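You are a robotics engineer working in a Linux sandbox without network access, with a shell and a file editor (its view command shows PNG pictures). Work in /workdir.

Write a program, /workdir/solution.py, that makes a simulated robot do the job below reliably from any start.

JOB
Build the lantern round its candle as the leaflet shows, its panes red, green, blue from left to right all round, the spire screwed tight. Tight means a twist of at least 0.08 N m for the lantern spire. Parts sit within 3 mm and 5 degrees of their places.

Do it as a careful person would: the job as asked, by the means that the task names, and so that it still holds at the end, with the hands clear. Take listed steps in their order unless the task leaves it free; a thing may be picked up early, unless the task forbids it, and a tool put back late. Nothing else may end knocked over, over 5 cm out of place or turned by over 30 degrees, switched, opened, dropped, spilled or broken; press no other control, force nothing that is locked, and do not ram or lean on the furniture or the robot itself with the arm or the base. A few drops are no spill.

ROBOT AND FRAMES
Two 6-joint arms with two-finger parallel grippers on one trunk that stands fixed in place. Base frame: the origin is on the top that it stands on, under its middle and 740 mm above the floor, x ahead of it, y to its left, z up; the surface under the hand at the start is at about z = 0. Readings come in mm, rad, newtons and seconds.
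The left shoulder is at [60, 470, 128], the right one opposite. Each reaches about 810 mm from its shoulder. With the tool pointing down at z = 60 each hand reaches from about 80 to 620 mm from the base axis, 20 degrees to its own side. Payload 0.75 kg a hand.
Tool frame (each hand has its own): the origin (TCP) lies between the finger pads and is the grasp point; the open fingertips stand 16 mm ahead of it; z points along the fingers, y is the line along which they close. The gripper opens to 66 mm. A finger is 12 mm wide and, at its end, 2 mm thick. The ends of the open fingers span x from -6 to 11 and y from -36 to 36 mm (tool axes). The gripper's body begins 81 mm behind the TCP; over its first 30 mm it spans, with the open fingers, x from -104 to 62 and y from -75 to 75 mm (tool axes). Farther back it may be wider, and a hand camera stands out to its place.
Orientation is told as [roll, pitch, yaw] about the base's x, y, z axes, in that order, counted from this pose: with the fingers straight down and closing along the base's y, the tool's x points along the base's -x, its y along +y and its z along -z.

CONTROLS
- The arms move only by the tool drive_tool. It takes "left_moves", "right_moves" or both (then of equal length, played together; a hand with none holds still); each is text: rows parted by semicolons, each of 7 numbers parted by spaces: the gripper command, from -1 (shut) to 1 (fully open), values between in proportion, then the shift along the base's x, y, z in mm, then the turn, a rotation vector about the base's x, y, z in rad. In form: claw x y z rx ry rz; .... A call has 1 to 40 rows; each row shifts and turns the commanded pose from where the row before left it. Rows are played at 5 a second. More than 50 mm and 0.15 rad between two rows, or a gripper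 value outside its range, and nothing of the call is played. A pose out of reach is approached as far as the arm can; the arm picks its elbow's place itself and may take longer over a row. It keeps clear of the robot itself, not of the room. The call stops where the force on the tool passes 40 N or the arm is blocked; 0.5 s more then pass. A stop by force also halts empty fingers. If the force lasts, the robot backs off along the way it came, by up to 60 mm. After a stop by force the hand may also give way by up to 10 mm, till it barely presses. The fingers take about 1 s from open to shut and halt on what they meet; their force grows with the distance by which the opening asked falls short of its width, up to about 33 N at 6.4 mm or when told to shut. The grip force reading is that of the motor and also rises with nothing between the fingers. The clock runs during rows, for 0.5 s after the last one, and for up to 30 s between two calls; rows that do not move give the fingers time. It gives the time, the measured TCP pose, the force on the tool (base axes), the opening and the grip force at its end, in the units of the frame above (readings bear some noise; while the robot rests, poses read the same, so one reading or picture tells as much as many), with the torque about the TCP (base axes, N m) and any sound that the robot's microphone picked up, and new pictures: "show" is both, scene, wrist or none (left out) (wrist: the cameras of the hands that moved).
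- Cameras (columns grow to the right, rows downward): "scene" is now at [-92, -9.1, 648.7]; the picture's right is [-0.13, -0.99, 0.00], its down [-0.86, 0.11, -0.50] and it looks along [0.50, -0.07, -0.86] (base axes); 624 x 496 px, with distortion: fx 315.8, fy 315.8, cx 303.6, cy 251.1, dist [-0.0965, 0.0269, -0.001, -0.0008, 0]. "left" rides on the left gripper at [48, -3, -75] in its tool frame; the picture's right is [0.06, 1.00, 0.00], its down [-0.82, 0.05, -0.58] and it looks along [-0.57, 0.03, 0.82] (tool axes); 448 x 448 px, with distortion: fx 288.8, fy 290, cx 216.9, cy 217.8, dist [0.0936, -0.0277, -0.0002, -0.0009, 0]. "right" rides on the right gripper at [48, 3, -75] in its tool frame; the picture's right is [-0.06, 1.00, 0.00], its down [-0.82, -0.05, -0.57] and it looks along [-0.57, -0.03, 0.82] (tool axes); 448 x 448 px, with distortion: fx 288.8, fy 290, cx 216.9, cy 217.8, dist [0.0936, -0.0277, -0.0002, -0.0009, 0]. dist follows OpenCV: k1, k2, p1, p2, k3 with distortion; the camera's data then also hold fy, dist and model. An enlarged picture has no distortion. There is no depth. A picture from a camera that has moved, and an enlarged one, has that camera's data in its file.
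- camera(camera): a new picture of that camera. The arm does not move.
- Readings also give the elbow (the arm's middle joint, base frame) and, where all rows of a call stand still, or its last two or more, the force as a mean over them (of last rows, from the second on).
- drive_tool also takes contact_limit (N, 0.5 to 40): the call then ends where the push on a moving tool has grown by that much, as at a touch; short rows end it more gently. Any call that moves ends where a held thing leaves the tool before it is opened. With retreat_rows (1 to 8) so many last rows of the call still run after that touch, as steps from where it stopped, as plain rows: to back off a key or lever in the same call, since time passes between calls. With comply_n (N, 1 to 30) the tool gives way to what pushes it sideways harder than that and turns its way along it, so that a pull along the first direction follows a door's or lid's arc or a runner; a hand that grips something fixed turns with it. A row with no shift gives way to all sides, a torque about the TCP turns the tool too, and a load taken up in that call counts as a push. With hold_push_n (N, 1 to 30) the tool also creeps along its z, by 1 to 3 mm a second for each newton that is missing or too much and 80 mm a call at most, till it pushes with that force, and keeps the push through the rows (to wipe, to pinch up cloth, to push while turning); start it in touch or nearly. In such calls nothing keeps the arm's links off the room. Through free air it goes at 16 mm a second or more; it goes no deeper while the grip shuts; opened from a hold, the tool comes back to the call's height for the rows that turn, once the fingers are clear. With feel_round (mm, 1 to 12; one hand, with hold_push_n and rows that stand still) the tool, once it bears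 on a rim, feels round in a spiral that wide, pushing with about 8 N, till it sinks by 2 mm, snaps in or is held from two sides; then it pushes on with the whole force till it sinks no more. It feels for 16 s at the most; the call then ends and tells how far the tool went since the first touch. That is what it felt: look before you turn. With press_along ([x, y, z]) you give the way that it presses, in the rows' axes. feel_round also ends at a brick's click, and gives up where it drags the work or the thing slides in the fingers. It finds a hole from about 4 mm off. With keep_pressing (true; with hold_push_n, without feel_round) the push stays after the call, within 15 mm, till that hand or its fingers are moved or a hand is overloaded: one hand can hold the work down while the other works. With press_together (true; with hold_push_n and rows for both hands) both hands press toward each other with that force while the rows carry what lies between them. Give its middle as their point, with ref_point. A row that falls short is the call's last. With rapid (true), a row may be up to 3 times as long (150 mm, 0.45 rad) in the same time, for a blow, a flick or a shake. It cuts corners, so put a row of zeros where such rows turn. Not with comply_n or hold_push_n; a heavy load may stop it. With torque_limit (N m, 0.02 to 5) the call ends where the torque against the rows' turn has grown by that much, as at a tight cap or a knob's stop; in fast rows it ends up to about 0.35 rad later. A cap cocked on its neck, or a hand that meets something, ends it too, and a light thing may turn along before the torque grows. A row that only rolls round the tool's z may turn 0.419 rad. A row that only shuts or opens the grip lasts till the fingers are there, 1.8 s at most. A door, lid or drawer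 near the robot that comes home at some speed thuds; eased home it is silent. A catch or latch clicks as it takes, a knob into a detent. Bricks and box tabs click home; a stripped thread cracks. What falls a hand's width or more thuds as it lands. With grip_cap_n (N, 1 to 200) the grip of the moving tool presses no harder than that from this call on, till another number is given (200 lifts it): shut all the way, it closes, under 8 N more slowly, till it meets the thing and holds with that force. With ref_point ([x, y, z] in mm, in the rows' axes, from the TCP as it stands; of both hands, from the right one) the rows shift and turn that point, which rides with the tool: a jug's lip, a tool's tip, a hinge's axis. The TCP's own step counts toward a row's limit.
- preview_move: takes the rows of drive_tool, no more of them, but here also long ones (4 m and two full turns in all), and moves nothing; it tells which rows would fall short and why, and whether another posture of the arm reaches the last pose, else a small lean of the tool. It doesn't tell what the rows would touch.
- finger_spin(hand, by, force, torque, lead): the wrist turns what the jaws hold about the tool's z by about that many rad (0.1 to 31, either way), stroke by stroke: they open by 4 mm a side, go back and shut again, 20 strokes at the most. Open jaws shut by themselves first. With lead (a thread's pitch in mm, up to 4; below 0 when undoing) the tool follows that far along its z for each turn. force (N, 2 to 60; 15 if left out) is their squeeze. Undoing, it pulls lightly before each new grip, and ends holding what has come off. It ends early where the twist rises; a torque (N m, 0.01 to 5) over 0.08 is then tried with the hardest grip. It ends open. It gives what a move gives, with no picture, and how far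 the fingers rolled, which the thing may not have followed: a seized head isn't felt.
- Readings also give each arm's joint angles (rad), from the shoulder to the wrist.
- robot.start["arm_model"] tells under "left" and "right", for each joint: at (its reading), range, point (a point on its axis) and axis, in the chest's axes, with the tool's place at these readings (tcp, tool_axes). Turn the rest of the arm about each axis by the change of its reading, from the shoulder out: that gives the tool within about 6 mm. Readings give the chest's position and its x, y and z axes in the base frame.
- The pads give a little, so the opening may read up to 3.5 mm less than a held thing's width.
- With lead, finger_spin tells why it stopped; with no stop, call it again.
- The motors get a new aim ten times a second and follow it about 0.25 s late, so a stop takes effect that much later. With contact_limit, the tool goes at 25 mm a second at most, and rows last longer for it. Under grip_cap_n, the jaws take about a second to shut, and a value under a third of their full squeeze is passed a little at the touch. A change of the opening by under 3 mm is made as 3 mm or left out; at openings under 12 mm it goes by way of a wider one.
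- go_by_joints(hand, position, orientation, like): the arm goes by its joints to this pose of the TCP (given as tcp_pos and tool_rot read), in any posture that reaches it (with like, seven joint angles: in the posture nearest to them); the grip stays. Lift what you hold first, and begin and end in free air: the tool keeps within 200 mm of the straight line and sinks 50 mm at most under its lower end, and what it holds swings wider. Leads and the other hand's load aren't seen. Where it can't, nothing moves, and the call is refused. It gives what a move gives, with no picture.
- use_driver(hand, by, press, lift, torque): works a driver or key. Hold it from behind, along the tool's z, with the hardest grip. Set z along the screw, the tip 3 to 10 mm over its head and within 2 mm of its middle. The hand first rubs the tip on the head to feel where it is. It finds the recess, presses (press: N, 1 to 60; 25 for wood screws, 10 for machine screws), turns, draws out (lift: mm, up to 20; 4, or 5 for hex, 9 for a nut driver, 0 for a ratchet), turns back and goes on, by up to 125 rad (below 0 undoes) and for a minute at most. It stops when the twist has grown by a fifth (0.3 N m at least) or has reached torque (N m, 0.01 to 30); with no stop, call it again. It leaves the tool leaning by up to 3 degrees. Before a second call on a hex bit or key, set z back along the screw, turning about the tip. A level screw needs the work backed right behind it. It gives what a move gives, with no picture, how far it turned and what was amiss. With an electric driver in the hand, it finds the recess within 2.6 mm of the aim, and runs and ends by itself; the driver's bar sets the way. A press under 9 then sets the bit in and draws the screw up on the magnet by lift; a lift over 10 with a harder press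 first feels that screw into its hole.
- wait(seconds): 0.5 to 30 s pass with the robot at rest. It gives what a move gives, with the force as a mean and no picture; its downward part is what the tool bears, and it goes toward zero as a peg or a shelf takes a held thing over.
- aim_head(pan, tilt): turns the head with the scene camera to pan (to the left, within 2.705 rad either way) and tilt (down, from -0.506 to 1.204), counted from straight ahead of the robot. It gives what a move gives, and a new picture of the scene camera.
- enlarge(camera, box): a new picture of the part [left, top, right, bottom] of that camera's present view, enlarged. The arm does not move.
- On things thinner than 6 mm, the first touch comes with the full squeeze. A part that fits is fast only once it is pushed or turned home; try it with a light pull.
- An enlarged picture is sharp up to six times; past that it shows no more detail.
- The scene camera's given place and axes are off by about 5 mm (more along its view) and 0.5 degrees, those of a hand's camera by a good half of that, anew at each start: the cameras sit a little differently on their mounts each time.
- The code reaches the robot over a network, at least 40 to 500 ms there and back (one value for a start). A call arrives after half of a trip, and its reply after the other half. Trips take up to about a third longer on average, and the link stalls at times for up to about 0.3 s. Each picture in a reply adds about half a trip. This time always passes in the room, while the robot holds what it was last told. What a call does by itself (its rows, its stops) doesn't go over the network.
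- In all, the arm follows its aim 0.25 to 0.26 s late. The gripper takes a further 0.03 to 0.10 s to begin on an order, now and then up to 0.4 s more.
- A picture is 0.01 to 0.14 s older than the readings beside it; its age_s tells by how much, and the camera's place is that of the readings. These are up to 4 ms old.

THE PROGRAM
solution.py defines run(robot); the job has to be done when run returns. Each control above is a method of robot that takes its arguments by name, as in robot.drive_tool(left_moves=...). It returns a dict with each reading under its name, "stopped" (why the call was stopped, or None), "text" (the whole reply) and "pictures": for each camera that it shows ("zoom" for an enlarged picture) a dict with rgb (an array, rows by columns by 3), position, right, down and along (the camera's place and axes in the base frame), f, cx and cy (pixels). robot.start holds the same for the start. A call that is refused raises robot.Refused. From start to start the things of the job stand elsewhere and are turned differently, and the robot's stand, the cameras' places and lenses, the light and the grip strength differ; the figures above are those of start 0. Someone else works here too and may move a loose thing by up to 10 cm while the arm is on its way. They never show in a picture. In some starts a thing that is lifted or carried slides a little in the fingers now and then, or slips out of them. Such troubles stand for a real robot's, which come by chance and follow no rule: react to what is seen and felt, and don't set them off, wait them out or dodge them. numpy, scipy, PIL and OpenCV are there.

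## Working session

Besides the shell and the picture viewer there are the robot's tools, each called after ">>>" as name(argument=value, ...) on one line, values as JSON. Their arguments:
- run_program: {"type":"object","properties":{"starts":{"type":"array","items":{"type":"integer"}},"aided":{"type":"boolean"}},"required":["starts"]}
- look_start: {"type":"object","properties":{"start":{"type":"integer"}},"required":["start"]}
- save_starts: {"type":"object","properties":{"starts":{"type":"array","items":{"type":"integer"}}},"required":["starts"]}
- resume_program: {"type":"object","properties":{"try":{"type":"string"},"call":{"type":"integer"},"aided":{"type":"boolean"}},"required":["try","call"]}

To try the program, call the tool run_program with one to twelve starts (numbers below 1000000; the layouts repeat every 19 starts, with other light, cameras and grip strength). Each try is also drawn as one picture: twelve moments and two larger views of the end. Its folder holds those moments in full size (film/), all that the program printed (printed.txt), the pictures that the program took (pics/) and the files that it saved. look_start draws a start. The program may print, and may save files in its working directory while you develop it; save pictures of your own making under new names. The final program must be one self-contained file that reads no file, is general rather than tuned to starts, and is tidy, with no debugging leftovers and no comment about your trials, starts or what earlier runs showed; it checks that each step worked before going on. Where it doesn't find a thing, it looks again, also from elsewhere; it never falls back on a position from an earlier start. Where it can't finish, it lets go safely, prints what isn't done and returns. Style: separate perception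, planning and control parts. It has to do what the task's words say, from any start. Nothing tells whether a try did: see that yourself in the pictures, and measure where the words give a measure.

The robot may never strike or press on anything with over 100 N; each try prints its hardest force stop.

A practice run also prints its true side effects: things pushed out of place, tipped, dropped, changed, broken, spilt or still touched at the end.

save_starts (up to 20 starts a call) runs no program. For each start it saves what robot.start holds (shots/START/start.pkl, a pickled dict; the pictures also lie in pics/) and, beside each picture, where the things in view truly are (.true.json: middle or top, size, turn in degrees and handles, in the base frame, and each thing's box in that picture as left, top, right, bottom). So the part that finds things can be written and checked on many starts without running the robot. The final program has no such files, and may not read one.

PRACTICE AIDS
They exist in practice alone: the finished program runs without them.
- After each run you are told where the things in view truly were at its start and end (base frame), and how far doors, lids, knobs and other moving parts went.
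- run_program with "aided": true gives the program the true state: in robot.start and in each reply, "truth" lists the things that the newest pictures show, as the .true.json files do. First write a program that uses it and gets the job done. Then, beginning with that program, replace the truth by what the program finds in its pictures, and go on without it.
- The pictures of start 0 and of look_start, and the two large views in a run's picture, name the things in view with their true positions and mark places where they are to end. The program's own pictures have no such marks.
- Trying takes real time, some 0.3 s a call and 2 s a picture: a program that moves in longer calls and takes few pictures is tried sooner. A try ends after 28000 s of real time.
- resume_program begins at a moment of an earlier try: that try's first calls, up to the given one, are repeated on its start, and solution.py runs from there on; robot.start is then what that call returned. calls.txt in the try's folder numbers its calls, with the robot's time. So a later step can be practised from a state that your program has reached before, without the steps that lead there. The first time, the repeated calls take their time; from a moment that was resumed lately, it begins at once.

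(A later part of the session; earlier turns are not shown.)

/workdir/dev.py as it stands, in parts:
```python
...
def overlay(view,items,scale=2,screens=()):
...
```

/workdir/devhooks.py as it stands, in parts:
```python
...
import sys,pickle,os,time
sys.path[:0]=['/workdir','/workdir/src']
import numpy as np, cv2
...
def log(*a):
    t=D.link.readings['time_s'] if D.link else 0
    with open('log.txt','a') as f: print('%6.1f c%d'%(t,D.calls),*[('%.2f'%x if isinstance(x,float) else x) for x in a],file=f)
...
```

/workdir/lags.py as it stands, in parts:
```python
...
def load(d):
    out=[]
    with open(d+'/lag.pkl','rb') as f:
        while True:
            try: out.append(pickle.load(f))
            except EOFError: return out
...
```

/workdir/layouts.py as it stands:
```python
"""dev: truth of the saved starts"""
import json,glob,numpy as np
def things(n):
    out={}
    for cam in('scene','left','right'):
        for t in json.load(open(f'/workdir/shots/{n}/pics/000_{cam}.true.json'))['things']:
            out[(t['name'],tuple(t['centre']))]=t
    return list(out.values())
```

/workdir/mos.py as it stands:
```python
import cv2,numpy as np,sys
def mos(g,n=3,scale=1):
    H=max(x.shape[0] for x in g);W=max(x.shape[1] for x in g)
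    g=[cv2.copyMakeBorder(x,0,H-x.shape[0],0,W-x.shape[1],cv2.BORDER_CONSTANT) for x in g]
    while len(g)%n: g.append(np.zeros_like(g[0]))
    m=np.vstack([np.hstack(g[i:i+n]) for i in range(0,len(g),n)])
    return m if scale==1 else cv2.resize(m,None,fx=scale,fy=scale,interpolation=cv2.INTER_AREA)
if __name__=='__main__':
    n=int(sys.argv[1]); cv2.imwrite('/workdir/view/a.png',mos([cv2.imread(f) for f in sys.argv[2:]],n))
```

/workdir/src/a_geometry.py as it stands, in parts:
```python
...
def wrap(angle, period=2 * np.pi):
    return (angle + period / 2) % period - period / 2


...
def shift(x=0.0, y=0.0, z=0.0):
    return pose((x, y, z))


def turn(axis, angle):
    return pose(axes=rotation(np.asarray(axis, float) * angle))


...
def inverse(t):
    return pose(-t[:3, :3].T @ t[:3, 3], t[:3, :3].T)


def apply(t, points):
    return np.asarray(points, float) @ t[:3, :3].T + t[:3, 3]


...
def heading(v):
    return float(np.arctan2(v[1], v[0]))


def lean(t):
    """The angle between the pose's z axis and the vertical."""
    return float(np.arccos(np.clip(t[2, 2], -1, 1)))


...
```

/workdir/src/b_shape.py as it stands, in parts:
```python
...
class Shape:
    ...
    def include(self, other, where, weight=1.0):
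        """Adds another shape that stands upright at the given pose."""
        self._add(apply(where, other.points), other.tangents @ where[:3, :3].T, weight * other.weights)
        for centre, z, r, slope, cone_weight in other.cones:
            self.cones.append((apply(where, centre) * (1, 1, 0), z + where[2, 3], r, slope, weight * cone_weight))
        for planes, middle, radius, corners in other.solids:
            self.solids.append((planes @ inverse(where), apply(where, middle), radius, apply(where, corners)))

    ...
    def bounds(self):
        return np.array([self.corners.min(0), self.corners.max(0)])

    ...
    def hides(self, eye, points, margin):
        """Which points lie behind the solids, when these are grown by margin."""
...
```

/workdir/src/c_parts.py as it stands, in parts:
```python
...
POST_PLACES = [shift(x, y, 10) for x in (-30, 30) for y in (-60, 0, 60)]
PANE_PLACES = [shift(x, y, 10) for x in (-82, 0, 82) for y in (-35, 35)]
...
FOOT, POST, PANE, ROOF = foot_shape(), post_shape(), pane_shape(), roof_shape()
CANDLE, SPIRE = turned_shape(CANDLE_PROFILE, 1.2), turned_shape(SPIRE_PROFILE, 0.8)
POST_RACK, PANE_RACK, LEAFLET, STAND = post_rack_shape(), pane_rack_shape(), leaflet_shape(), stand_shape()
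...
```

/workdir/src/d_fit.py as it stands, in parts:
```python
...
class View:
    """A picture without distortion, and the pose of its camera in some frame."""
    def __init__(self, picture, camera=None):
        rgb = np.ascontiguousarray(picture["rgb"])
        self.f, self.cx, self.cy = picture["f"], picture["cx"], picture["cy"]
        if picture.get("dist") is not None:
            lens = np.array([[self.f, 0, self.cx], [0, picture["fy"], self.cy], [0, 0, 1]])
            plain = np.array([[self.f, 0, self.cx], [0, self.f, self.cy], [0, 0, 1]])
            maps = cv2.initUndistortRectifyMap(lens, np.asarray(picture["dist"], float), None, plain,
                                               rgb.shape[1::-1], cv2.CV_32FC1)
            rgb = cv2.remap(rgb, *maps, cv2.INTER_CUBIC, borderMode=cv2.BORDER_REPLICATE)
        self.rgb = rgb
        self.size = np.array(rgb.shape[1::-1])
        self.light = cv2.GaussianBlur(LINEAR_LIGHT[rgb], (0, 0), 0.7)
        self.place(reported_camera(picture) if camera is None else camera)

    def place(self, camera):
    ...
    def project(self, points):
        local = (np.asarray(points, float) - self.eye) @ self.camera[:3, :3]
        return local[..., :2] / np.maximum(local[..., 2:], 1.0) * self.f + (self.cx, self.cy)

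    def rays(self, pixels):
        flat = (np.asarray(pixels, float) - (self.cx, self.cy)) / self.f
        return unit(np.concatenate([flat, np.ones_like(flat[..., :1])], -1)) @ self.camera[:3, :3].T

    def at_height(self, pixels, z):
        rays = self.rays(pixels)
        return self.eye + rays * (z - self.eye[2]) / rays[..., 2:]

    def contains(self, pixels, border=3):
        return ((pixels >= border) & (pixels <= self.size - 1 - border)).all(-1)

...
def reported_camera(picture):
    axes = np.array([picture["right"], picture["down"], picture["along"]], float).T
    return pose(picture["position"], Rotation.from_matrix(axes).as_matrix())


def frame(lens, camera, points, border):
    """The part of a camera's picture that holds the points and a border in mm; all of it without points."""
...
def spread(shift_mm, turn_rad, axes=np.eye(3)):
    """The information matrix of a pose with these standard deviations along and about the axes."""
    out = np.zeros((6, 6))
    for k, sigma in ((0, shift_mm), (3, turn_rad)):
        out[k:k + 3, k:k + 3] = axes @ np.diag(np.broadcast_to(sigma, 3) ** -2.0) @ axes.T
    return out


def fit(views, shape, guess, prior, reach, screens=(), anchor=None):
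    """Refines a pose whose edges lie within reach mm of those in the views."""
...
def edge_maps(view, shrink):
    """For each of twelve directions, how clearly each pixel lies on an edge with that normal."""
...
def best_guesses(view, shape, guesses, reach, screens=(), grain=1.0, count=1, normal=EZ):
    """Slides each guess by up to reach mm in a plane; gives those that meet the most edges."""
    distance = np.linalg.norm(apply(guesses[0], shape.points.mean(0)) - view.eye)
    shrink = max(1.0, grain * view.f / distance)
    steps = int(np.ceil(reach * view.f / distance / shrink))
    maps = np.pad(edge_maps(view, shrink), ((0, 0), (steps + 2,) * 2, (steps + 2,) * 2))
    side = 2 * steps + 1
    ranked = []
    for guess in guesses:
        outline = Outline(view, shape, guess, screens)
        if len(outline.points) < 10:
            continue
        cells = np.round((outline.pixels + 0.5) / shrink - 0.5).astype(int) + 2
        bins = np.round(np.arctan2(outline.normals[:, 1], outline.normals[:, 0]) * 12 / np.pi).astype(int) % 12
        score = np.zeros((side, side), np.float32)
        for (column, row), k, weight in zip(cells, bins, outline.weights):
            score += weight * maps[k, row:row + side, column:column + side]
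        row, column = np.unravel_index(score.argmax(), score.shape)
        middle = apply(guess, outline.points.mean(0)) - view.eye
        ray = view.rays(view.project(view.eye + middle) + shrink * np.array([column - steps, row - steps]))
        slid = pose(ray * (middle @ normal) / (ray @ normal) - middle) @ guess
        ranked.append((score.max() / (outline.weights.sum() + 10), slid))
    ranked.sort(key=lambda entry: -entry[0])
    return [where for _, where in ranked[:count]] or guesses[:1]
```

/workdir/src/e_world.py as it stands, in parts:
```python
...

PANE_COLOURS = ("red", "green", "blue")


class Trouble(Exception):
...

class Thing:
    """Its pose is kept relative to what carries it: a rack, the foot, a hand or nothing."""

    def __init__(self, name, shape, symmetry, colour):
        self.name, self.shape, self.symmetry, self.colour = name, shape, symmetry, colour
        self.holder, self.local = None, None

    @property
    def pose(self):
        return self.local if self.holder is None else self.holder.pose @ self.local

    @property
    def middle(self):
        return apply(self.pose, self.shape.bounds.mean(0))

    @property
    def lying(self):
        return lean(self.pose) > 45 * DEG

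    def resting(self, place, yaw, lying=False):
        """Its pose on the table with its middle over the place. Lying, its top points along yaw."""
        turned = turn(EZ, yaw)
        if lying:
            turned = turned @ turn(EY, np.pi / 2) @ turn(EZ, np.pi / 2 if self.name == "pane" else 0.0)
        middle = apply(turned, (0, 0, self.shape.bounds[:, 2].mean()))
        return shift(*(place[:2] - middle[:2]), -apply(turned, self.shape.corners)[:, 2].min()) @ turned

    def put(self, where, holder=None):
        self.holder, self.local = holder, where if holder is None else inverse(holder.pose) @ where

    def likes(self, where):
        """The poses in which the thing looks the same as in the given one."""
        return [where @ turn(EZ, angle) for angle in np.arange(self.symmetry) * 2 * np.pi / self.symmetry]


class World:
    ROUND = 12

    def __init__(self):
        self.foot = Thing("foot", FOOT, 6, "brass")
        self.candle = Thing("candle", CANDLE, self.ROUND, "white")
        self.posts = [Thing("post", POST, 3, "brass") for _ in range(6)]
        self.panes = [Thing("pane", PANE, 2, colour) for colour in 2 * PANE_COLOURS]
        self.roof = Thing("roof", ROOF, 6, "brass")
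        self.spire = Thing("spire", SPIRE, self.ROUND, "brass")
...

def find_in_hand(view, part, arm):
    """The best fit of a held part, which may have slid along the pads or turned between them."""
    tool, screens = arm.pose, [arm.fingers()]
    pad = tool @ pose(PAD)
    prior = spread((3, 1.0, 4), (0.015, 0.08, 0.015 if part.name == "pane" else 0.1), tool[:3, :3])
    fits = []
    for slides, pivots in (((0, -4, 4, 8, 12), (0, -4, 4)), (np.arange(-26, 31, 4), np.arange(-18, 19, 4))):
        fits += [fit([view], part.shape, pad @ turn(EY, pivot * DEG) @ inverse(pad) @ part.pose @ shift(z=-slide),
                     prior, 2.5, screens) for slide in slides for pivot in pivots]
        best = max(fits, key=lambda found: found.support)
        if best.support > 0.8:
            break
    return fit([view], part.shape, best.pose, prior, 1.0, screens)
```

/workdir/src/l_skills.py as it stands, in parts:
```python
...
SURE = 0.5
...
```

View /workdir/view/a.png

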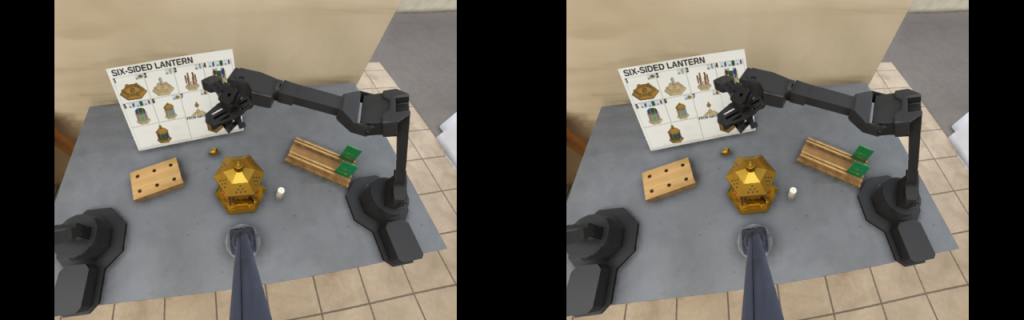

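>>> resume_program(try="023_start0", call=213, aided=false)

```text
start 0: the program ran to its end; ended at 584 s after 83 calls; force stops 0; side effects: none; picture: runs/029_start0/film.png
truly, at the start (base frame, mm): lantern foot middle [207.0, 67.0, 17.0], turned -107.0 degrees; candle stub middle [135.0, -138.0, 30.0], turned -128.0 degrees; lantern post middle [204.0, 327.0, 66.0], turned 15.0 degrees; lantern post middle [219.0, 269.0, 66.0], turned 15.0 degrees; lantern post middle [234.0, 211.0, 66.0], turned 15.0 degrees; lantern post middle [262.0, 343.0, 66.0], turned 15.0 degrees; lantern post middle [277.0, 285.0, 66.0], turned 15.0 degrees; lantern post middle [292.0, 227.0, 66.0], turned 15.0 degrees; red pane middle [219.0, -301.0, 57.0], turned -124.0 degrees; green pane middle [231.0, -408.0, 57.0], turned -124.0 degrees; blue pane middle [264.0, -233.0, 57.0], turned -124.0 degrees; red pane middle [322.0, -271.0, 57.0], turned -124.0 degrees; green pane middle [173.0, -369.0, 57.0], turned -124.0 degrees; blue pane middle [277.0, -340.0, 57.0], turned -124.0 degrees; lantern roof middle [499.0, -228.0, 40.0], turned 82.0 degrees; lantern spire middle [79.0, 208.0, 14.0], turned -166.0 degrees
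truly, at the end (base frame, mm): lantern foot middle [170.0, -11.0, 17.0], turned -122.0 degrees; candle stub middle [135.0, -138.0, 30.0], turned -128.0 degrees; lantern post middle [120.0, 20.0, 73.0], turned 28.0 degrees; lantern post middle [160.0, -37.0, 35.0], turned -116.0 degrees; lantern post middle [167.0, -70.0, 73.0], turned 27.0 degrees; green pane middle [231.0, -408.0, 57.0], turned -125.0 degrees; green pane middle [174.0, -369.0, 57.0], turned -125.0 degrees; lantern roof middle [172.0, -8.0, 160.0], turned 176.0 degrees; lantern spire middle [172.0, -8.0, 212.0], turned -131.0 degrees; post block middle [248.0, 277.0, 13.0], turned -75.0 degrees; pane block middle [249.0, -321.0, 14.0], turned -125.0 degrees; leaflet middle [505.0, 167.0, 133.0], turned -84.0 degrees
```

```bash
cd /workdir && tail -n +8 runs/029_start0/log.txt | grep -v ' sup ' | cut -c1-400
```

```text
 449.3 c230 at spire [ 1.43 -0.42 -1.29 -0.2   0.17 -0.15] tilt 0.22
 450.5 c231 width 27.80
 464.5 c239   over [ 0.93 -1.2  14.96] in hand [ 0.19  0.22 31.14]
 465.7 c240   over [ 0.47 -0.04 13.59] in hand [ 0.19  0.22 31.14]
 467.6 c241   lower 2.50 [ 1.04 -0.17  4.83] [1.5 9.1 5.8]
 467.6 c241 CHECKPOINT on call 241
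 472.2 c242 turned 1.48 None [0.14 0.   0.1 ] [-0.2  0.6 -1.8] 26.40 32.8
 475.5 c246 0 spire in roof [ 0.25 -0.5   4.35] in hand [-1.08 -0.09 32.03] roof [-0.36 -0.25 -0.27] -0.75
 480.9 c248 turned 1.50 None [-0.18  0.01  0.07] [1.8 7.9 3.5] 26.40 9.4
 488.8 c252 turned 1.49 None [-0.2   0.01  0.04] [1.6 7.1 7.6] 10.40 12.6
 492.2 c256 2 spire in roof [ 0.16 -0.48  3.37] in hand [-1.62 -2.26 40.38] roof [-0.4   0.99 -0.19] -1.74
 498.3 c258 turned 1.49 None [-0.18  0.03  0.01] [2.3 8.4 9.9] 10.60 8.0
 507.2 c262 turned 1.49 None [-0.21 -0.06  0.03] [ 2.   8.5 11.3] 10.00 9.9
 510.6 c266 4 spire in roof [ 0.09 -0.32  2.48] in hand [-1.36 -0.81 41.81] roof [-0.09 -0.95  0.08] -2.52
 516.6 c268 turned 1.49 None [-0.14 -0.02  0.04] [ 2.9  8.  10.6] 8.60 18.5
 525.3 c272 turned 1.49 None [-0.16 -0.02  0.02] [1.1 5.1 8.9] 8.80 9.5
 528.9 c276 6 spire in roof [ 0.02 -0.41  1.54] in hand [-1.89  0.6  39.08] roof [-0.63 -0.99  0.64] -2.21
 534.6 c278 turned 1.49 None [-0.18 -0.05  0.03] [ 2.3  8.1 10.4] 9.20 8.6
 543.3 c282 turned 1.48 None [-0.14 -0.01  0.02] [ 2.6  9.1 10.2] 8.80 11.9
 546.9 c286 8 spire in roof [ 0.02 -0.16  0.64] in hand [-1.58 -0.74 40.13] roof [-0.36  0.46 -0.01] -4.11
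 550.2 c288 STOPPED drive_tool stopped in row 10 (right hand): the held thing left the tool; the commanded pose is now the measured one
 553.2 c288 turned 1.42 stopped in row 10 (right hand): the held thing left the tool; the commanded pose is now the measured one [-0.13  0.    0.01] [0.  4.9 2.6] 0.00 25.6
 557.7 c293 9 spire in roof [ 0.19 -0.14  0.45] in hand [ 4.86 -2.61 40.22] roof [ 1.12  1.28 -0.45] -3.83
 557.7 c293 CHECKPOINT spun call 293
 557.7 c294 STOPPED finger_spin it turns too hard, or the strokes slip, at about 0.11 N m
 583.0 c294 it turns too hard, or the strokes slip, at about 0.11 N m ['fingers rolled: 3.299', 'strokes: 3', 'stopped: it turns too hard, or the strokes slip, at about 0.11 N m'] ['stopped', 'text', 'time_s', 'chest position', 'chest axes', 'head pan, tilt', 'fingers rolled', 'strokes', 'pictures']
 583.0 c296 fs spire in roof [ 0.09 -0.24  1.03] in hand [-6.78 -0.36 41.15] roof [2.24 3.02 0.3 ] -2.15
```

```bash
cd /workdir
python3 - <<'E'
import cv2
from mos import mos
cv2.imwrite('view/a.png',mos([cv2.imread(f'shots/{n}/pics/000_scene.png') for n in (2,5,9,12,14,18)],3))
import pickle
for n in range(19):
    s=pickle.load(open(f'shots/{n}/start.pkl','rb')); print(n,s['head pan, tilt'],s['left_tcp_pos'],s['right_tcp_pos'])
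E
```

```text
0 [-0.133, 1.045] [324.2, 142.9, 259.9] [396.5, -469.7, 255.2]
1 [-0.105, 1.028] [346.3, 73.8, 215.3] [355.3, -221.4, 238.4]
2 [0.051, 0.969] [331.4, 361.2, 333.1] [395.6, -470.2, 204.6]
3 [0.072, 1.171] [285.0, 211.6, 321.6] [344.4, -84.6, 215.6]
4 [-0.182, 0.92] [318.1, 156.7, 236.8] [332.5, -120.4, 215.5]
5 [0.077, 0.927] [325.3, 263.5, 279.8] [280.1, -76.6, 272.2]
6 [-0.133, 0.991] [332.9, 123.0, 247.8] [310.9, -169.1, 242.9]
7 [0.005, 0.892] [371.8, 192.4, 216.5] [342.5, -88.0, 216.1]
8 [-0.279, 0.881] [289.5, 9.8, 214.2] [392.7, -423.3, 262.2]
9 [0.147, 1.154] [370.0, 282.9, 217.6] [353.9, -28.6, 215.8]
10 [0.178, 0.983] [390.6, 403.5, 287.5] [351.3, -46.1, 214.0]
11 [-0.093, 1.059] [395.9, 469.9, 244.7] [381.2, -415.5, 248.2]
12 [0.108, 1.093] [326.3, 389.2, 303.6] [396.0, -470.1, 204.8]
13 [-0.044, 1.04] [366.6, 202.2, 216.7] [286.3, -47.6, 252.7]
14 [-0.173, 1.103] [337.4, 107.3, 216.5] [369.5, -197.2, 216.3]
15 [-0.138, 0.958] [330.0, 128.7, 245.6] [333.2, -119.4, 216.0]
16 [0.058, 1.031] [448.4, 386.1, 216.9] [346.1, -73.9, 215.3]
17 [0.162, 1.014] [287.5, 304.5, 326.6] [396.2, -470.4, 204.7]
18 [0.19, 0.949] [293.9, 298.5, 301.6] [289.8, -7.4, 215.1]
```

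View /workdir/view/a.png

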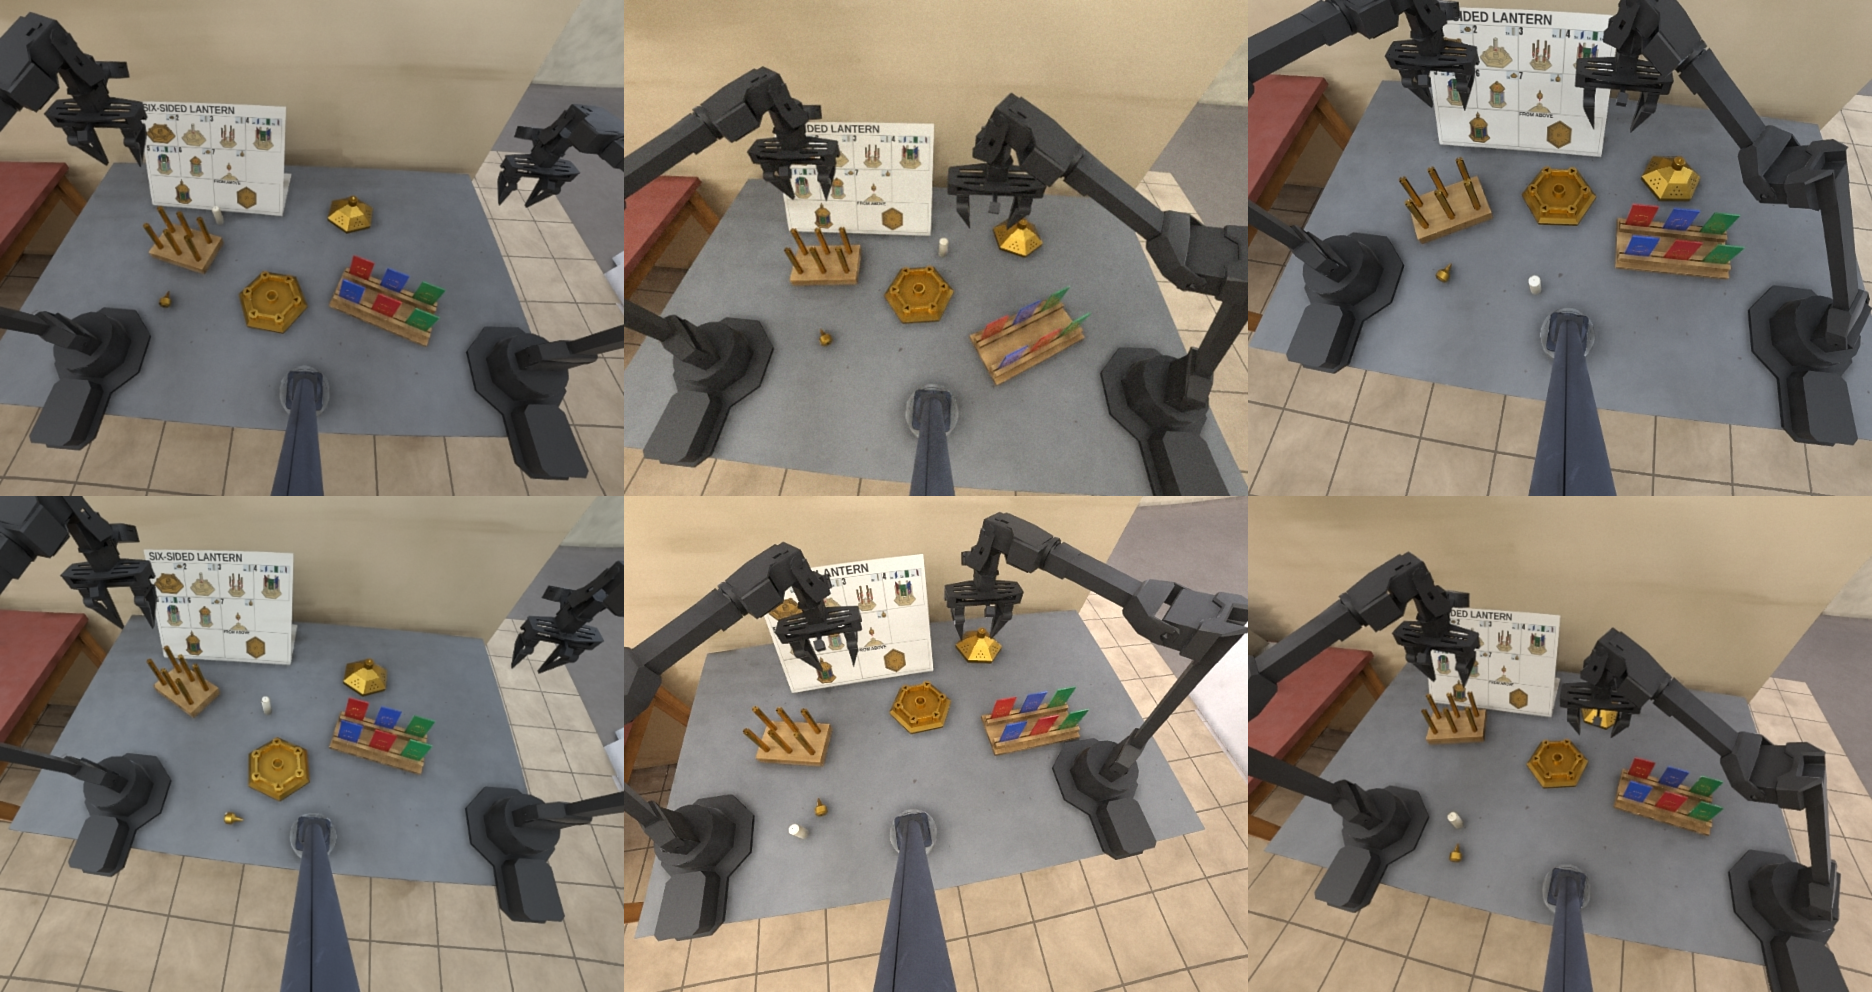

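```bash
cd /workdir && python3 - <<'E'
def sub(path,a,b,n=1):
    s=open(path).read(); assert s.count(a)>=1,(path,a); open(path,'w').write(s.replace(a,b) if n==0 else s.replace(a,b,n))
s=open('src/e_world.py').read()
s=s[:s.index('class Thing:')]+'''class Thing:
    """Its pose is kept relative to what carries it: a rack, the foot, a hand or nothing."""

    def __init__(self, name, shape, symmetry, colour):
        self.name, self.shape, self.symmetry, self.colour = name, shape, symmetry, colour
        self.holder, self.local = None, None

    @property
    def known(self):
        return self.local is not None and getattr(self.holder, "known", True)

    @property
    def pose(self):
        return self.local if self.holder is None else self.holder.pose @ self.local

    @property
    def centre(self):
        """The middle of its axis, in its own frame."""
        return EZ * self.shape.bounds[:, 2].mean()

    @property
    def middle(self):
        return apply(self.pose, self.centre)

    @property
    def lying(self):
        return lean(self.pose) > 45 * DEG

    def resting(self, place, yaw, tipped=0.0):
        """Its pose on the table with its middle over the place, tipped by that angle towards yaw."""
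        turned = turn(EZ, yaw)
        if tipped:
            turned = turned @ turn(EY, tipped) @ turn(EZ, np.pi / 2 if self.name == "pane" else 0.0)
        middle = apply(turned, self.centre)
        return shift(*(place[:2] - middle[:2]), -apply(turned, self.shape.corners)[:, 2].min()) @ turned

    def put(self, where, holder=None):
        self.holder, self.local = holder, where if holder is None else inverse(holder.pose) @ where

    def likes(self, where):
        """The poses in which the thing looks the same as in the given one."""
        return [where @ turn(EZ, angle) for angle in np.arange(self.symmetry) * 2 * np.pi / self.symmetry]


class World:
    def __init__(self):
        self.foot = Thing("foot", FOOT, 6, "warm")
        self.candle = Thing("candle", CANDLE, ROUND, "white")
        self.posts = [Thing("post", POST, 3, "warm") for _ in range(6)]
        self.panes = [Thing("pane", PANE, 2, colour) for colour in 2 * PANE_COLOURS]
        self.roof = Thing("roof", ROOF, 6, "warm")
        self.spire = Thing("spire", SPIRE, ROUND, "warm")
        self.post_rack = Thing("post rack", POST_RACK, 2, "warm")
        self.pane_rack = Thing("pane rack", PANE_RACK, 2, "warm")
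        self.leaflet = Thing("leaflet", LEAFLET, 1, "white")
        self.things = [self.foot, self.candle, *self.posts, *self.panes, self.roof, self.spire,
                       self.post_rack, self.pane_rack, self.leaflet]
        for rack, parts, places in ((self.post_rack, self.posts, POST_PLACES), (self.pane_rack, self.panes, PANE_PLACES)):
            for part, place in zip(parts, places):
                part.holder, part.local = rack, place

    def known(self, without=()):
        return [thing for thing in self.things if thing.known and thing not in without]

    def load_of(self, holder):
        return [thing for thing in self.things if thing.holder is holder and thing.local is not None]

    def assembly(self, base):
        """The shape of a thing together with all that stands in it."""
        load = self.load_of(base)
        if not load:
            return base.shape
        shape = Shape()
        shape.include(base.shape, np.eye(4))
        for thing in load:
            shape.include(thing.shape, thing.local, 0.3)
        return shape

    def screens(self, thing):
        """What may hide the thing and its load."""
        return [(STAND, np.eye(4), 3.0)] + [(other.shape, other.pose, 0.0 if other is thing.holder else 1.0)
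                                            for other in self.known([thing, *self.load_of(thing)])]


def best_fit(view, shape, guesses, reach, prior, screens):
    """The best fit of a resting thing that lies within reach mm of one of the guesses."""
    grain = np.clip(np.ptp(shape.bounds, axis=0)[:2].max() / 100, 0.5, 3.0)
    guesses = best_guesses(view, shape, guesses, reach, screens, grain, count=min(4, 1 + len(guesses) // 3))
    fits = [fit([view], shape, guess, prior, 2 * grain + 0.08 * reach, screens) for guess in guesses]
    best = max(fits, key=lambda found: found.support)
    return fit([view], shape, best.pose, prior, 1.5 * grain, screens, anchor=guesses[fits.index(best)])


def find_near(view, world, thing, screens, reach, turns, prior):
    """The best fit of a resting thing near where it is thought to be, turned by one of the angles."""
    axis = pose(thing.middle)
    guesses = [axis @ turn(EZ, angle) @ inverse(axis) @ thing.pose for angle in turns]
    return best_fit(view, world.assembly(thing), guesses, reach, prior, world.screens(thing) + screens)


'''+s[s.index('def find_in_hand'):]
s=s.replace('PANE_COLOURS = ("red", "green", "blue")\n','PANE_COLOURS = ("red", "green", "blue")\nROUND = 12\n')
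open('src/e_world.py','w').write(s)
sub('src/d_fit.py','''        self.place(reported_camera(picture) if camera is None else camera)
''','''        self.edge_maps = {}
        self.place(reported_camera(picture) if camera is None else camera)
''')
sub('src/d_fit.py','''    shrink = max(1.0, grain * view.f / distance)
''','''    shrink = max(1.0, round(2 * grain * view.f / distance) / 2)
''')
sub('src/d_fit.py','''    maps = np.pad(edge_maps(view, shrink), ((0, 0), (steps + 2,) * 2, (steps + 2,) * 2))
''','''    if shrink not in view.edge_maps:
        view.edge_maps[shrink] = edge_maps(view, shrink)
    maps = np.pad(view.edge_maps[shrink], ((0, 0), (steps + 2,) * 2, (steps + 2,) * 2))
''')
E
cat > src/f_survey.py <<'E'
from e_world import *
from scipy.optimize import linear_sum_assignment
from devhooks import *  # dev
# =============================================================================
# Perception: searching the table
# =============================================================================

TABLE = np.array([[-110, -640], [640, 640]])
HUES = {"warm": (38, 20, 0.37), "red": (-4, 18, 0.3), "green": (130, 50, 0.22), "blue": (228, 35, 0.25)}
TIPPINGS = {"candle": (0, 90), "post": (90,), "pane": (90,), "spire": (90, 0, 116.6)}
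ON_TABLE = spread((30, 30, 3), (0.01, 0.01, 0.3))


def on_table(points):
    return ((points[..., :2] > TABLE[0]) & (points[..., :2] < TABLE[1])).all(-1)


def table_colour(view):
    """The most common colour on the part of the table that the view shows."""
    rows, columns = np.mgrid[0:view.size[1]:6, 0:view.size[0]:6]
    pixels = np.stack([columns, rows], -1)
    colours = view.rgb[rows, columns][on_table(view.at_height(pixels, 0)) & (view.rays(pixels)[..., 2] < 0)].astype(float)
    plain = colours[(np.ptp(colours, axis=1) < 0.3 * colours.max(1)) & (colours.max(1) > 75)]
    return np.median(plain, axis=0) if len(plain) else np.full(3, 128.0)


def coloured(view, colour, grey):
    """Which pixels have this colour, with the table's colour taken as grey."""
    balanced = cv2.GaussianBlur(view.rgb.astype(np.float32), (0, 0), 0.8) / grey.astype(np.float32)
    hue, saturation, value = cv2.split(cv2.cvtColor(balanced, cv2.COLOR_RGB2HSV))
    if colour == "white":
        return (saturation < 0.22) & (value > 1.22)
    middle, width, least = HUES[colour]
    return (np.abs(wrap(hue - middle, 360)) < width) & (saturation > least) & (value > 0.3)


def silhouette(view, shape, where):
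    mask = np.zeros(view.size[::-1], np.uint8)
    for _, _, _, corners in shape.solids:
        pixels = np.clip(view.project(apply(where, corners)), -5000, 5000)
        cv2.fillConvexPoly(mask, cv2.convexHull(np.round(pixels).astype(np.int32)), 1)
    return mask


def likely_places(view, world, thing, grey, count=5):
    """Where the view shows patches of the thing's colour that no known thing accounts for."""
    mask = coloured(view, thing.colour, grey).astype(np.float32)
    scale = view.f / np.linalg.norm(view.at_height(view.size / 2, 0) - view.eye)
    margin = np.ones((1 + 2 * int(4 * scale + 0.5),) * 2, np.uint8)
    for other in world.known([thing, *world.load_of(thing)]):
        if other.colour == thing.colour or other is world.leaflet:
            mask[cv2.dilate(silhouette(view, other.shape, other.pose), margin) > 0] = 0
    rows, columns = np.indices(mask.shape)
    places = view.at_height(np.stack([columns, rows], -1), min(thing.centre[2], 0.4 * thing.shape.bounds[1, 0] + 20))
    mask *= on_table(places)
    size = scale * np.sqrt(np.prod(np.sort(np.ptp(thing.shape.bounds, axis=0))[1:]))
    density = cv2.GaussianBlur(mask, (0, 0), size / 4) - 0.7 * cv2.GaussianBlur(mask, (0, 0), size / 1.5)
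    found = []
    while len(found) < count and density.max() > 0.06:
        row, column = np.unravel_index(density.argmax(), density.shape)
        found.append(places[row, column])
        density[np.hypot(rows - row, columns - column) < 0.8 * size] = 0
    return found


def resting_poses(thing, place):
    """The ways in which the thing may rest there."""
    poses = []
    for tipped in TIPPINGS.get(thing.name, (0,)):
        span = 360 if tipped else 360 // thing.symmetry
        yaws = [0] if not tipped and thing.symmetry == ROUND else range(-span // 2, span // 2, 10)
        poses += [thing.resting(place, yaw * DEG, tipped * DEG) for yaw in yaws]
    return poses


def search(look, world, thing, screens=()):
    """The thing's pose, if the camera that look(points, border) works can find it on the table."""
    view, shape = look(), world.assembly(thing)
    grey, screens = table_colour(view), world.screens(thing) + list(screens)
    size = np.ptp(shape.bounds, axis=0).max()

    def examine(view, guesses, reach):
        found = best_fit(view, shape, guesses, reach, ON_TABLE, screens)
        inside = silhouette(view, thing.shape, found.pose) > 0
        share = coloured(view, thing.colour, grey)[inside].mean() if inside.any() else 0.0
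        return found.support * min(1.0, share / 0.45), found

    rough = [examine(view, resting_poses(thing, place), 0.3 * size) for place in likely_places(view, world, thing, grey)]
    for rank, (_, found) in enumerate(sorted(rough, key=lambda entry: -entry[0])[:3]):
        close = look(apply(found.pose, shape.corners), 20)
        guesses = [found.pose] if size > 130 else resting_poses(thing, apply(found.pose, thing.centre))
        score, found = examine(close, guesses, 18)
        show(close, shape, found, f"search {thing.name} {rank} {score:.2f} {[round(r[0], 2) for r in rough]}")  # dev
        if score > SURE:
            return found.pose
    return None


def sort_panes(view, world, grey):
    """Notes which of the panes in the rack has which colour."""
    masks = {colour: coloured(view, colour, grey) for colour in PANE_COLOURS}
    panes = world.load_of(world.pane_rack)
    spots = np.array([(x, 0, z) for x in range(-22, 23, 4) for z in range(50, 93, 3)], float)
    shares = []
    for pane in panes:
        points = apply(pane.pose, spots)
        seen = view.contains(view.project(points))
        for shape, where, _ in world.screens(pane):
            seen &= ~shape.hides(apply(inverse(where), view.eye), apply(inverse(where), points), 1.0)
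        columns, rows = np.round(view.project(points[seen])).astype(int).T
        shares.append([masks[other.colour][rows, columns].sum() / (seen.sum() + 5) for other in panes])
    places = [pane.local for pane in panes]
    for k, place in zip(linear_sum_assignment(shares, maximize=True)[1], places):
        panes[k].local = place
    log("pane shares", np.sort(shares, axis=1)[:, [-1, -3]].T)  # dev
E
sed -i 's/^ROUND = 12$/ROUND, SURE = 12, 0.5/' src/e_world.py; sed -i '/^SURE = 0.5$/d' src/l_skills.py
cat > t13.py <<'E'
import sys,pickle,time; sys.path[:0]=['/workdir','/workdir/src']
import f_survey
from f_survey import *
from layouts import things
import dev
from mos import mos
ims=[]; lines=[]
def show(view,shape,found,tag,*a): lines.append(tag); ims.append(cv2.resize(dev.overlay(view,[(shape,found.pose)],1),(300,240)))
f_survey.show=show; f_survey.log=lambda *a:print('  ',*[str(x).replace('\n','') for x in a])
def looker(pic):
    full=View(pic)
    def look(points=None,border=0):
        if points is None: return full
        px=full.project(points); d=np.linalg.norm(points-full.eye,axis=1).mean(); pad=border*full.f/d
        lo,hi=px.min(0)-pad,px.max(0)+pad; side=max((hi-lo).max(),83); lo=(lo+hi-side)/2; s=min(3,496/side)
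        M=np.array([[s,0,-s*lo[0]],[0,s,-s*lo[1]]]); n=int(side*s)
        return View(dict(rgb=cv2.warpAffine(full.rgb,M,(n,n),flags=cv2.INTER_CUBIC,borderMode=cv2.BORDER_REPLICATE),f=full.f*s,cx=(full.cx-lo[0])*s,cy=(full.cy-lo[1])*s),full.camera)
    return look
for n in map(int,sys.argv[1:]):
    s=pickle.load(open(f'shots/{n}/start.pkl','rb')); look=looker(s['pictures']['scene']); W=World(); T=things(n); t0=time.time(); out=[]
    for th,key in((W.leaflet,'leaflet'),(W.pane_rack,'pane'),(W.foot,'foot'),(W.post_rack,'post'),(W.roof,'roof'),(W.spire,'spire'),(W.candle,'candle')):
        lines.clear(); p=search(look,W,th)
        if p is None: out.append(f'{key} NONE {lines}'); continue
        th.put(p); ts=[t for t in T if key in t['name'] and 'block' not in t['name']]
        e=th.middle[:2]-np.mean([t['centre'] for t in ts],0)[:2] if ts else th.middle[:2]
        yaw=(heading(-p[:3,2]) if th.lying else heading(p[:3,0]))/DEG-(ts[0]['yaw'] if ts else 0)+(90 if key in('foot','roof') else 0)
        out.append(f'{key} {e[0]:.0f},{e[1]:.0f},{wrap(yaw,360 if th.lying else 360/th.symmetry):.0f} ({lines[-1].split("[")[0].split(None,len(th.name.split())+1)[-1].strip()}){"*%d"%(lean(p)/DEG) if key in ("spire","candle") else ""}')
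    print(n,'%.0fs'%(time.time()-t0),' | '.join(out))
    if W.pane_rack.known:
        v=look(apply(W.pane_rack.pose,W.assembly(W.pane_rack).corners),10); f_survey.log=lambda *a:None; sort_panes(v,W,table_colour(look()))
        bad=[p.colour for p in W.panes if p.colour not in min([t for t in T if ' pane' in t['name']],key=lambda t:np.linalg.norm(p.middle-t['centre']))['name']]
        if bad: print('   WRONG COLOURS',bad)
cv2.imwrite('view/a.png',mos(ims[:28],7))
E
python3 t13.py 0 2 5
```

```text
0 5s leaflet NONE ['search leaflet 0 0.00 [np.float64(0.0), np.float64(0.0), np.float64(0.0), np.float64(0.0)]', 'search leaflet 1 0.00 [np.float64(0.0), np.float64(0.0), np.float64(0.0), np.float64(0.0)]', 'search leaflet 2 0.00 [np.float64(0.0), np.float64(0.0), np.float64(0.0), np.float64(0.0)]'] | pane NONE ['search pane rack 0 0.00 [0.0, 0.0, np.float64(0.0), np.float64(0.0), np.float64(0.0)]', 'search pane rack 1 0.00 [0.0, 0.0, np.float64(0.0), np.float64(0.0), np.float64(0.0)]', 'search pane rack 2 0.00 [0.0, 0.0, np.float64(0.0), np.float64(0.0), np.float64(0.0)]'] | foot NONE ['search foot 0 0.00 [0.0, 0.0, 0.0, np.float64(0.0), np.float64(0.0)]', 'search foot 1 0.00 [0.0, 0.0, 0.0, np.float64(0.0), np.float64(0.0)]', 'search foot 2 0.00 [0.0, 0.0, 0.0, np.float64(0.0), np.float64(0.0)]'] | post NONE ['search post rack 0 0.00 [0.0, 0.0, 0.0, np.float64(0.0), 0.0]', 'search post rack 1 0.00 [0.0, 0.0, 0.0, np.float64(0.0), 0.0]', 'search post rack 2 0.00 [0.0, 0.0, 0.0, np.float64(0.0), 0.0]'] | roof NONE ['search roof 0 0.00 [0.0, 0.0, 0.0, np.float64(0.0), np.float64(0.0)]', 'search roof 1 0.00 [0.0, 0.0, 0.0, np.float64(0.0), np.float64(0.0)]', 'search roof 2 0.00 [0.0, 0.0, 0.0, np.float64(0.0), np.float64(0.0)]'] | spire NONE ['search spire 0 0.00 [0.0, 0.0, 0.0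, 0.0, 0.0]', 'search spire 1 0.00 [0.0, 0.0, 0.0, 0.0, 0.0]', 'search spire 2 0.00 [0.0, 0.0, 0.0, 0.0, 0.0]'] | candle NONE ['search candle 0 0.00 [0.0, 0.0, 0.0, 0.0, 0.0]', 'search candle 1 0.00 [0.0, 0.0, 0.0, 0.0, 0.0]', 'search candle 2 0.00 [0.0, 0.0, 0.0, 0.0, 0.0]']
2 5s leaflet NONE ['search leaflet 0 0.00 [np.float64(0.0), np.float64(0.0), np.float64(0.0), np.float64(0.0), np.float64(0.0)]', 'search leaflet 1 0.00 [np.float64(0.0), np.float64(0.0), np.float64(0.0), np.float64(0.0), np.float64(0.0)]', 'search leaflet 2 0.00 [np.float64(0.0), np.float64(0.0), np.float64(0.0), np.float64(0.0), np.float64(0.0)]'] | pane NONE ['search pane rack 0 0.00 [0.0, 0.0, np.float64(0.0), np.float64(0.0), np.float64(0.0)]', 'search pane rack 1 0.00 [0.0, 0.0, np.float64(0.0), np.float64(0.0), np.float64(0.0)]', 'search pane rack 2 0.00 [0.0, 0.0, np.float64(0.0), np.float64(0.0), np.float64(0.0)]'] | foot NONE ['search foot 0 0.00 [0.0, 0.0, 0.0, np.float64(0.0), np.float64(0.0)]', 'search foot 1 0.00 [0.0, 0.0, 0.0, np.float64(0.0), np.float64(0.0)]', 'search foot 2 0.00 [0.0, 0.0, 0.0, np.float64(0.0), np.float64(0.0)]'] | post NONE ['search post rack 0 0.00 [0.0, 0.0, 0.0, np.float64(0.0), np.float64(0.0)]', 'search post rack 1 0.00 [0.0, 0.0, 0.0, np.float64(0.0), np.float64(0.0)]', 'search post rack 2 0.00 [0.0, 0.0, 0.0, np.float64(0.0), np.float64(0.0)]'] | roof NONE ['search roof 0 0.00 [0.0, 0.0, 0.0, np.float64(0.0), np.float64(0.0)]', 'search roof 1 0.00 [0.0, 0.0, 0.0, np.float64(0.0), np.float64(0.0)]', 'search roof 2 0.00 [0.0, 0.0, 0.0, np.float64(0.0), np.float64(0.0)]'] | spire NONE ['search spire 0 0.00 [0.0, 0.0, 0.0, 0.0, 0.0]', 'search spire 1 0.00 [0.0, 0.0, 0.0, 0.0, 0.0]', 'search spire 2 0.00 [0.0, 0.0, 0.0, 0.0, 0.0]'] | candle NONE ['search candle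 0 0.00 [0.0, 0.0, 0.0, 0.0, 0.0]', 'search candle 1 0.00 [0.0, 0.0, 0.0, 0.0, 0.0]', 'search candle 2 0.00 [0.0, 0.0, 0.0, 0.0, 0.0]']
5 5s leaflet NONE ['search leaflet 0 0.00 [np.float64(0.0), np.float64(0.0), np.float64(0.0)]', 'search leaflet 1 0.00 [np.float64(0.0), np.float64(0.0), np.float64(0.0)]', 'search leaflet 2 0.00 [np.float64(0.0), np.float64(0.0), np.float64(0.0)]'] | pane NONE ['search pane rack 0 0.00 [0.0, 0.0, 0.0, np.float64(0.0), np.float64(0.0)]', 'search pane rack 1 0.00 [0.0, 0.0, 0.0, np.float64(0.0), np.float64(0.0)]', 'search pane rack 2 0.00 [0.0, 0.0, 0.0, np.float64(0.0), np.float64(0.0)]'] | foot NONE ['search foot 0 0.00 [0.0, 0.0, 0.0, 0.0, 0.0]', 'search foot 1 0.00 [0.0, 0.0, 0.0, 0.0, 0.0]', 'search foot 2 0.00 [0.0, 0.0, 0.0, 0.0, 0.0]'] | post NONE ['search post rack 0 0.00 [0.0, 0.0, 0.0, 0.0, 0.0]', 'search post rack 1 0.00 [0.0, 0.0, 0.0, 0.0, 0.0]', 'search post rack 2 0.00 [0.0, 0.0, 0.0, 0.0, 0.0]'] | roof NONE ['search roof 0 0.00 [0.0, 0.0, 0.0, 0.0, 0.0]', 'search roof 1 0.00 [0.0, 0.0, 0.0, 0.0, 0.0]', 'search roof 2 0.00 [0.0, 0.0, 0.0, 0.0, 0.0]'] | spire NONE ['search spire 0 0.00 [0.0, 0.0, 0.0, 0.0, 0.0]', 'search spire 1 0.00 [0.0, 0.0, 0.0, 0.0, 0.0]', 'search spire 2 0.00 [0.0, 0.0, 0.0, 0.0, 0.0]'] | candle NONE ['search candle 0 0.00 [0.0, 0.0, 0.0, 0.0, 0.0]', 'search candle 1 0.00 [0.0, 0.0, 0.0, 0.0, 0.0]', 'search candle 2 0.00 [0.0, 0.0, 0.0, 0.0, 0.0]']
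```

```bash
cd /workdir && sed -i '/shape.box((-200, -70, 590)/d' src/c_parts.py && sed -i 's/{\[round(r\[0\], 2) for r in rough\]}/{np.array([r[0] for r in rough])}/' src/f_survey.py && sed -i "s/NONE {lines}/NONE {[l.split(th.name)[1][:8] for l in lines]}/" t13.py && python3 t13.py $(seq 0 18)
```

```text
0 16s leaflet NONE [' 0 0.39 ', ' 1 0.23 ', ' 2 0.34 '] | pane 3,3,1 (0 0.69) | foot 1,0,0 (0 0.70) | post 4,2,-0 (0 0.74) | roof 2,2,1 (0 0.73) | spire 520,53,17 (0 0.53)*116 | candle 2,2,-13 (0 0.77)*1
1 15s leaflet NONE [' 0 0.44 ', ' 1 0.10 ', ' 2 0.22 '] | pane -0,2,-0 (0 0.55) | foot 4,0,-0 (0 0.65) | post 3,1,0 (0 0.76) | roof 6,-0,1 (0 0.74) | spire -1,-3,5 (0 0.55)*89 | candle NONE [' 0 0.49 ', ' 1 0.37 ', ' 2 0.41 ']
2 14s leaflet 708,316,178 (2 0.70) | pane -1,8,-0 (0 0.66) | foot -0,7,1 (0 0.61) | post 3,8,1 (0 0.69) | roof 0,8,-0 (0 0.77) | spire -2,3,-0 (0 0.71)*90 | candle NONE [' 0 0.45 ', ' 1 0.44 ', ' 2 0.42 ']
3 15s leaflet 476,245,2 (0 0.53) | pane 8,5,0 (0 0.56) | foot 10,5,-0 (0 0.66) | post 6,6,0 (0 0.68) | roof 9,5,0 (0 0.71) | spire 6,3,0 (0 0.70)*90 | candle 7,7,-5 (0 0.73)*0
4 14s leaflet 705,139,-179 (0 0.80) | pane 1,-0,0 (0 0.63) | foot 6,-1,1 (0 0.66) | post 4,-0,0 (0 0.72) | roof 5,-1,-0 (0 0.70) | spire 2,-1,2 (0 0.71)*89 | candle 14,-5,0 (0 0.76)*0
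5 14s leaflet 478,251,1 (0 0.65) | pane 1,5,-0 (0 0.51) | foot 6,7,-0 (0 0.64) | post 3,7,0 (0 0.72) | roof 3,4,0 (0 0.57) | spire 1,5,-1 (0 0.72)*88 | candle 8,6,-134 (0 0.65)*89
6 15s leaflet 692,44,180 (0 0.63) | pane 3,7,0 (0 0.57) | foot 1,7,0 (0 0.63) | post 4,10,0 (0 0.75) | roof 5,8,-1 (0 0.66) | spire 15,7,-87 (0 0.57)*91 | candle 1,8,1 (0 0.76)*0
7 17s leaflet 509,245,-2 (0 0.63) | pane 3,4,0 (0 0.62) | foot 4,3,-0 (0 0.68) | post 8,4,0 (0 0.72) | roof 6,3,1 (0 0.64) | spire -0,-0,-2 (1 0.70)*90 | candle 3,-0,12 (0 0.69)*0
8 15s leaflet 677,-5,-180 (0 0.63) | pane -6,11,0 (0 0.55) | foot -3,6,0 (0 0.64) | post -5,8,1 (0 0.65) | roof 1,8,0 (0 0.67) | spire -5,7,2 (0 0.58)*90 | candle -2,8,-12 (0 0.66)*0
9 15s leaflet 482,176,173 (0 0.54) | pane 1,-2,1 (0 0.59) | foot 2,-3,-1 (0 0.62) | post -2,-2,-0 (0 0.67) | roof 3,-1,1 (0 0.74) | spire -2,-6,-2 (0 0.61)*91 | candle 2,-4,10 (0 0.75)*0
10 13s leaflet 671,117,-179 (0 0.84) | pane -1,9,0 (0 0.60) | foot 4,8,-0 (0 0.65) | post 3,9,1 (0 0.71) | roof 2,8,0 (0 0.72) | spire -2,4,32 (0 0.50)*116 | candle -0,8,-15 (0 0.61)*0
11 15s leaflet 685,90,180 (0 0.90) | pane NONE [' 0 0.23 ', ' 1 0.16 ', ' 2 0.19 '] | foot 4,2,0 (0 0.65) | post 6,2,-1 (0 0.62) | roof 7,1,-1 (0 0.72) | spire NONE [' 0 0.50 ', ' 1 0.46 ', ' 2 0.35 '] | candle 21,13,-38 (0 0.80)*89
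12 11s leaflet 541,328,-0 (0 0.68) | pane 6,2,1 (0 0.67) | foot 5,-0,0 (0 0.69) | post 5,3,1 (0 0.63) | roof 4,3,0 (0 0.72) | spire 4,-1,-6 (0 0.51)*90 | candle 3,1,-2 (0 0.67)*0
13 14s leaflet 521,107,2 (0 0.61) | pane 2,3,0 (0 0.64) | foot 0,1,-0 (0 0.73) | post 5,3,-0 (0 0.64) | roof 3,2,1 (0 0.73) | spire 3,2,2 (1 0.57)*90 | candle 4,1,4 (0 0.71)*0
14 14s leaflet NONE [' 0 0.33 ', ' 1 0.32 ', ' 2 0.11 '] | pane 4,4,-0 (0 0.58) | foot 11,2,-0 (0 0.73) | post 11,3,-0 (0 0.74) | roof 7,2,-0 (0 0.69) | spire 8,1,0 (0 0.75)*90 | candle 11,4,6 (0 0.65)*0
15 16s leaflet NONE [' 0 0.23 ', ' 1 0.18 ', ' 2 0.12 '] | pane -3,9,0 (0 0.62) | foot -0,8,0 (0 0.69) | post -2,9,1 (0 0.71) | roof -0,10,1 (0 0.72) | spire -5,5,6 (0 0.58)*90 | candle 0,7,-14 (0 0.76)*2
16 13s leaflet 502,193,0 (0 0.75) | pane -9,5,-0 (0 0.57) | foot -10,5,0 (0 0.68) | post -7,6,0 (0 0.68) | roof -5,5,-0 (0 0.62) | spire -7,4,1 (0 0.51)*90 | candle -4,5,-12 (0 0.68)*0
17 13s leaflet 572,333,-175 (1 0.59) | pane 0,1,1 (0 0.63) | foot -1,-0,0 (0 0.62) | post 0,4,1 (0 0.73) | roof -0,3,0 (0 0.74) | spire 12,4,-1 (1 0.54)*0 | candle 5,1,-3 (0 0.76)*0
18 14s leaflet 503,338,2 (0 0.56) | pane -6,2,-0 (0 0.57) | foot 0,2,1 (0 0.66) | post -4,3,-0 (0 0.71) | roof NONE [' 0 0.27 ', ' 1 0.01 '] | spire NONE [' 0 0.49 ', ' 1 0.45 ', ' 2 0.40 '] | candle -4,0,-5 (0 0.67)*0
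```

```bash
cd /workdir && python3 - <<'E'
import cv2
from mos import mos
cv2.imwrite('view/a.png',mos([cv2.imread(f'runs/023_start0/ov/{n:03d}.jpg') for n in (6,7,9,10,16,17,24,26)],4,0.85))
E
```

```text
(no output)
```

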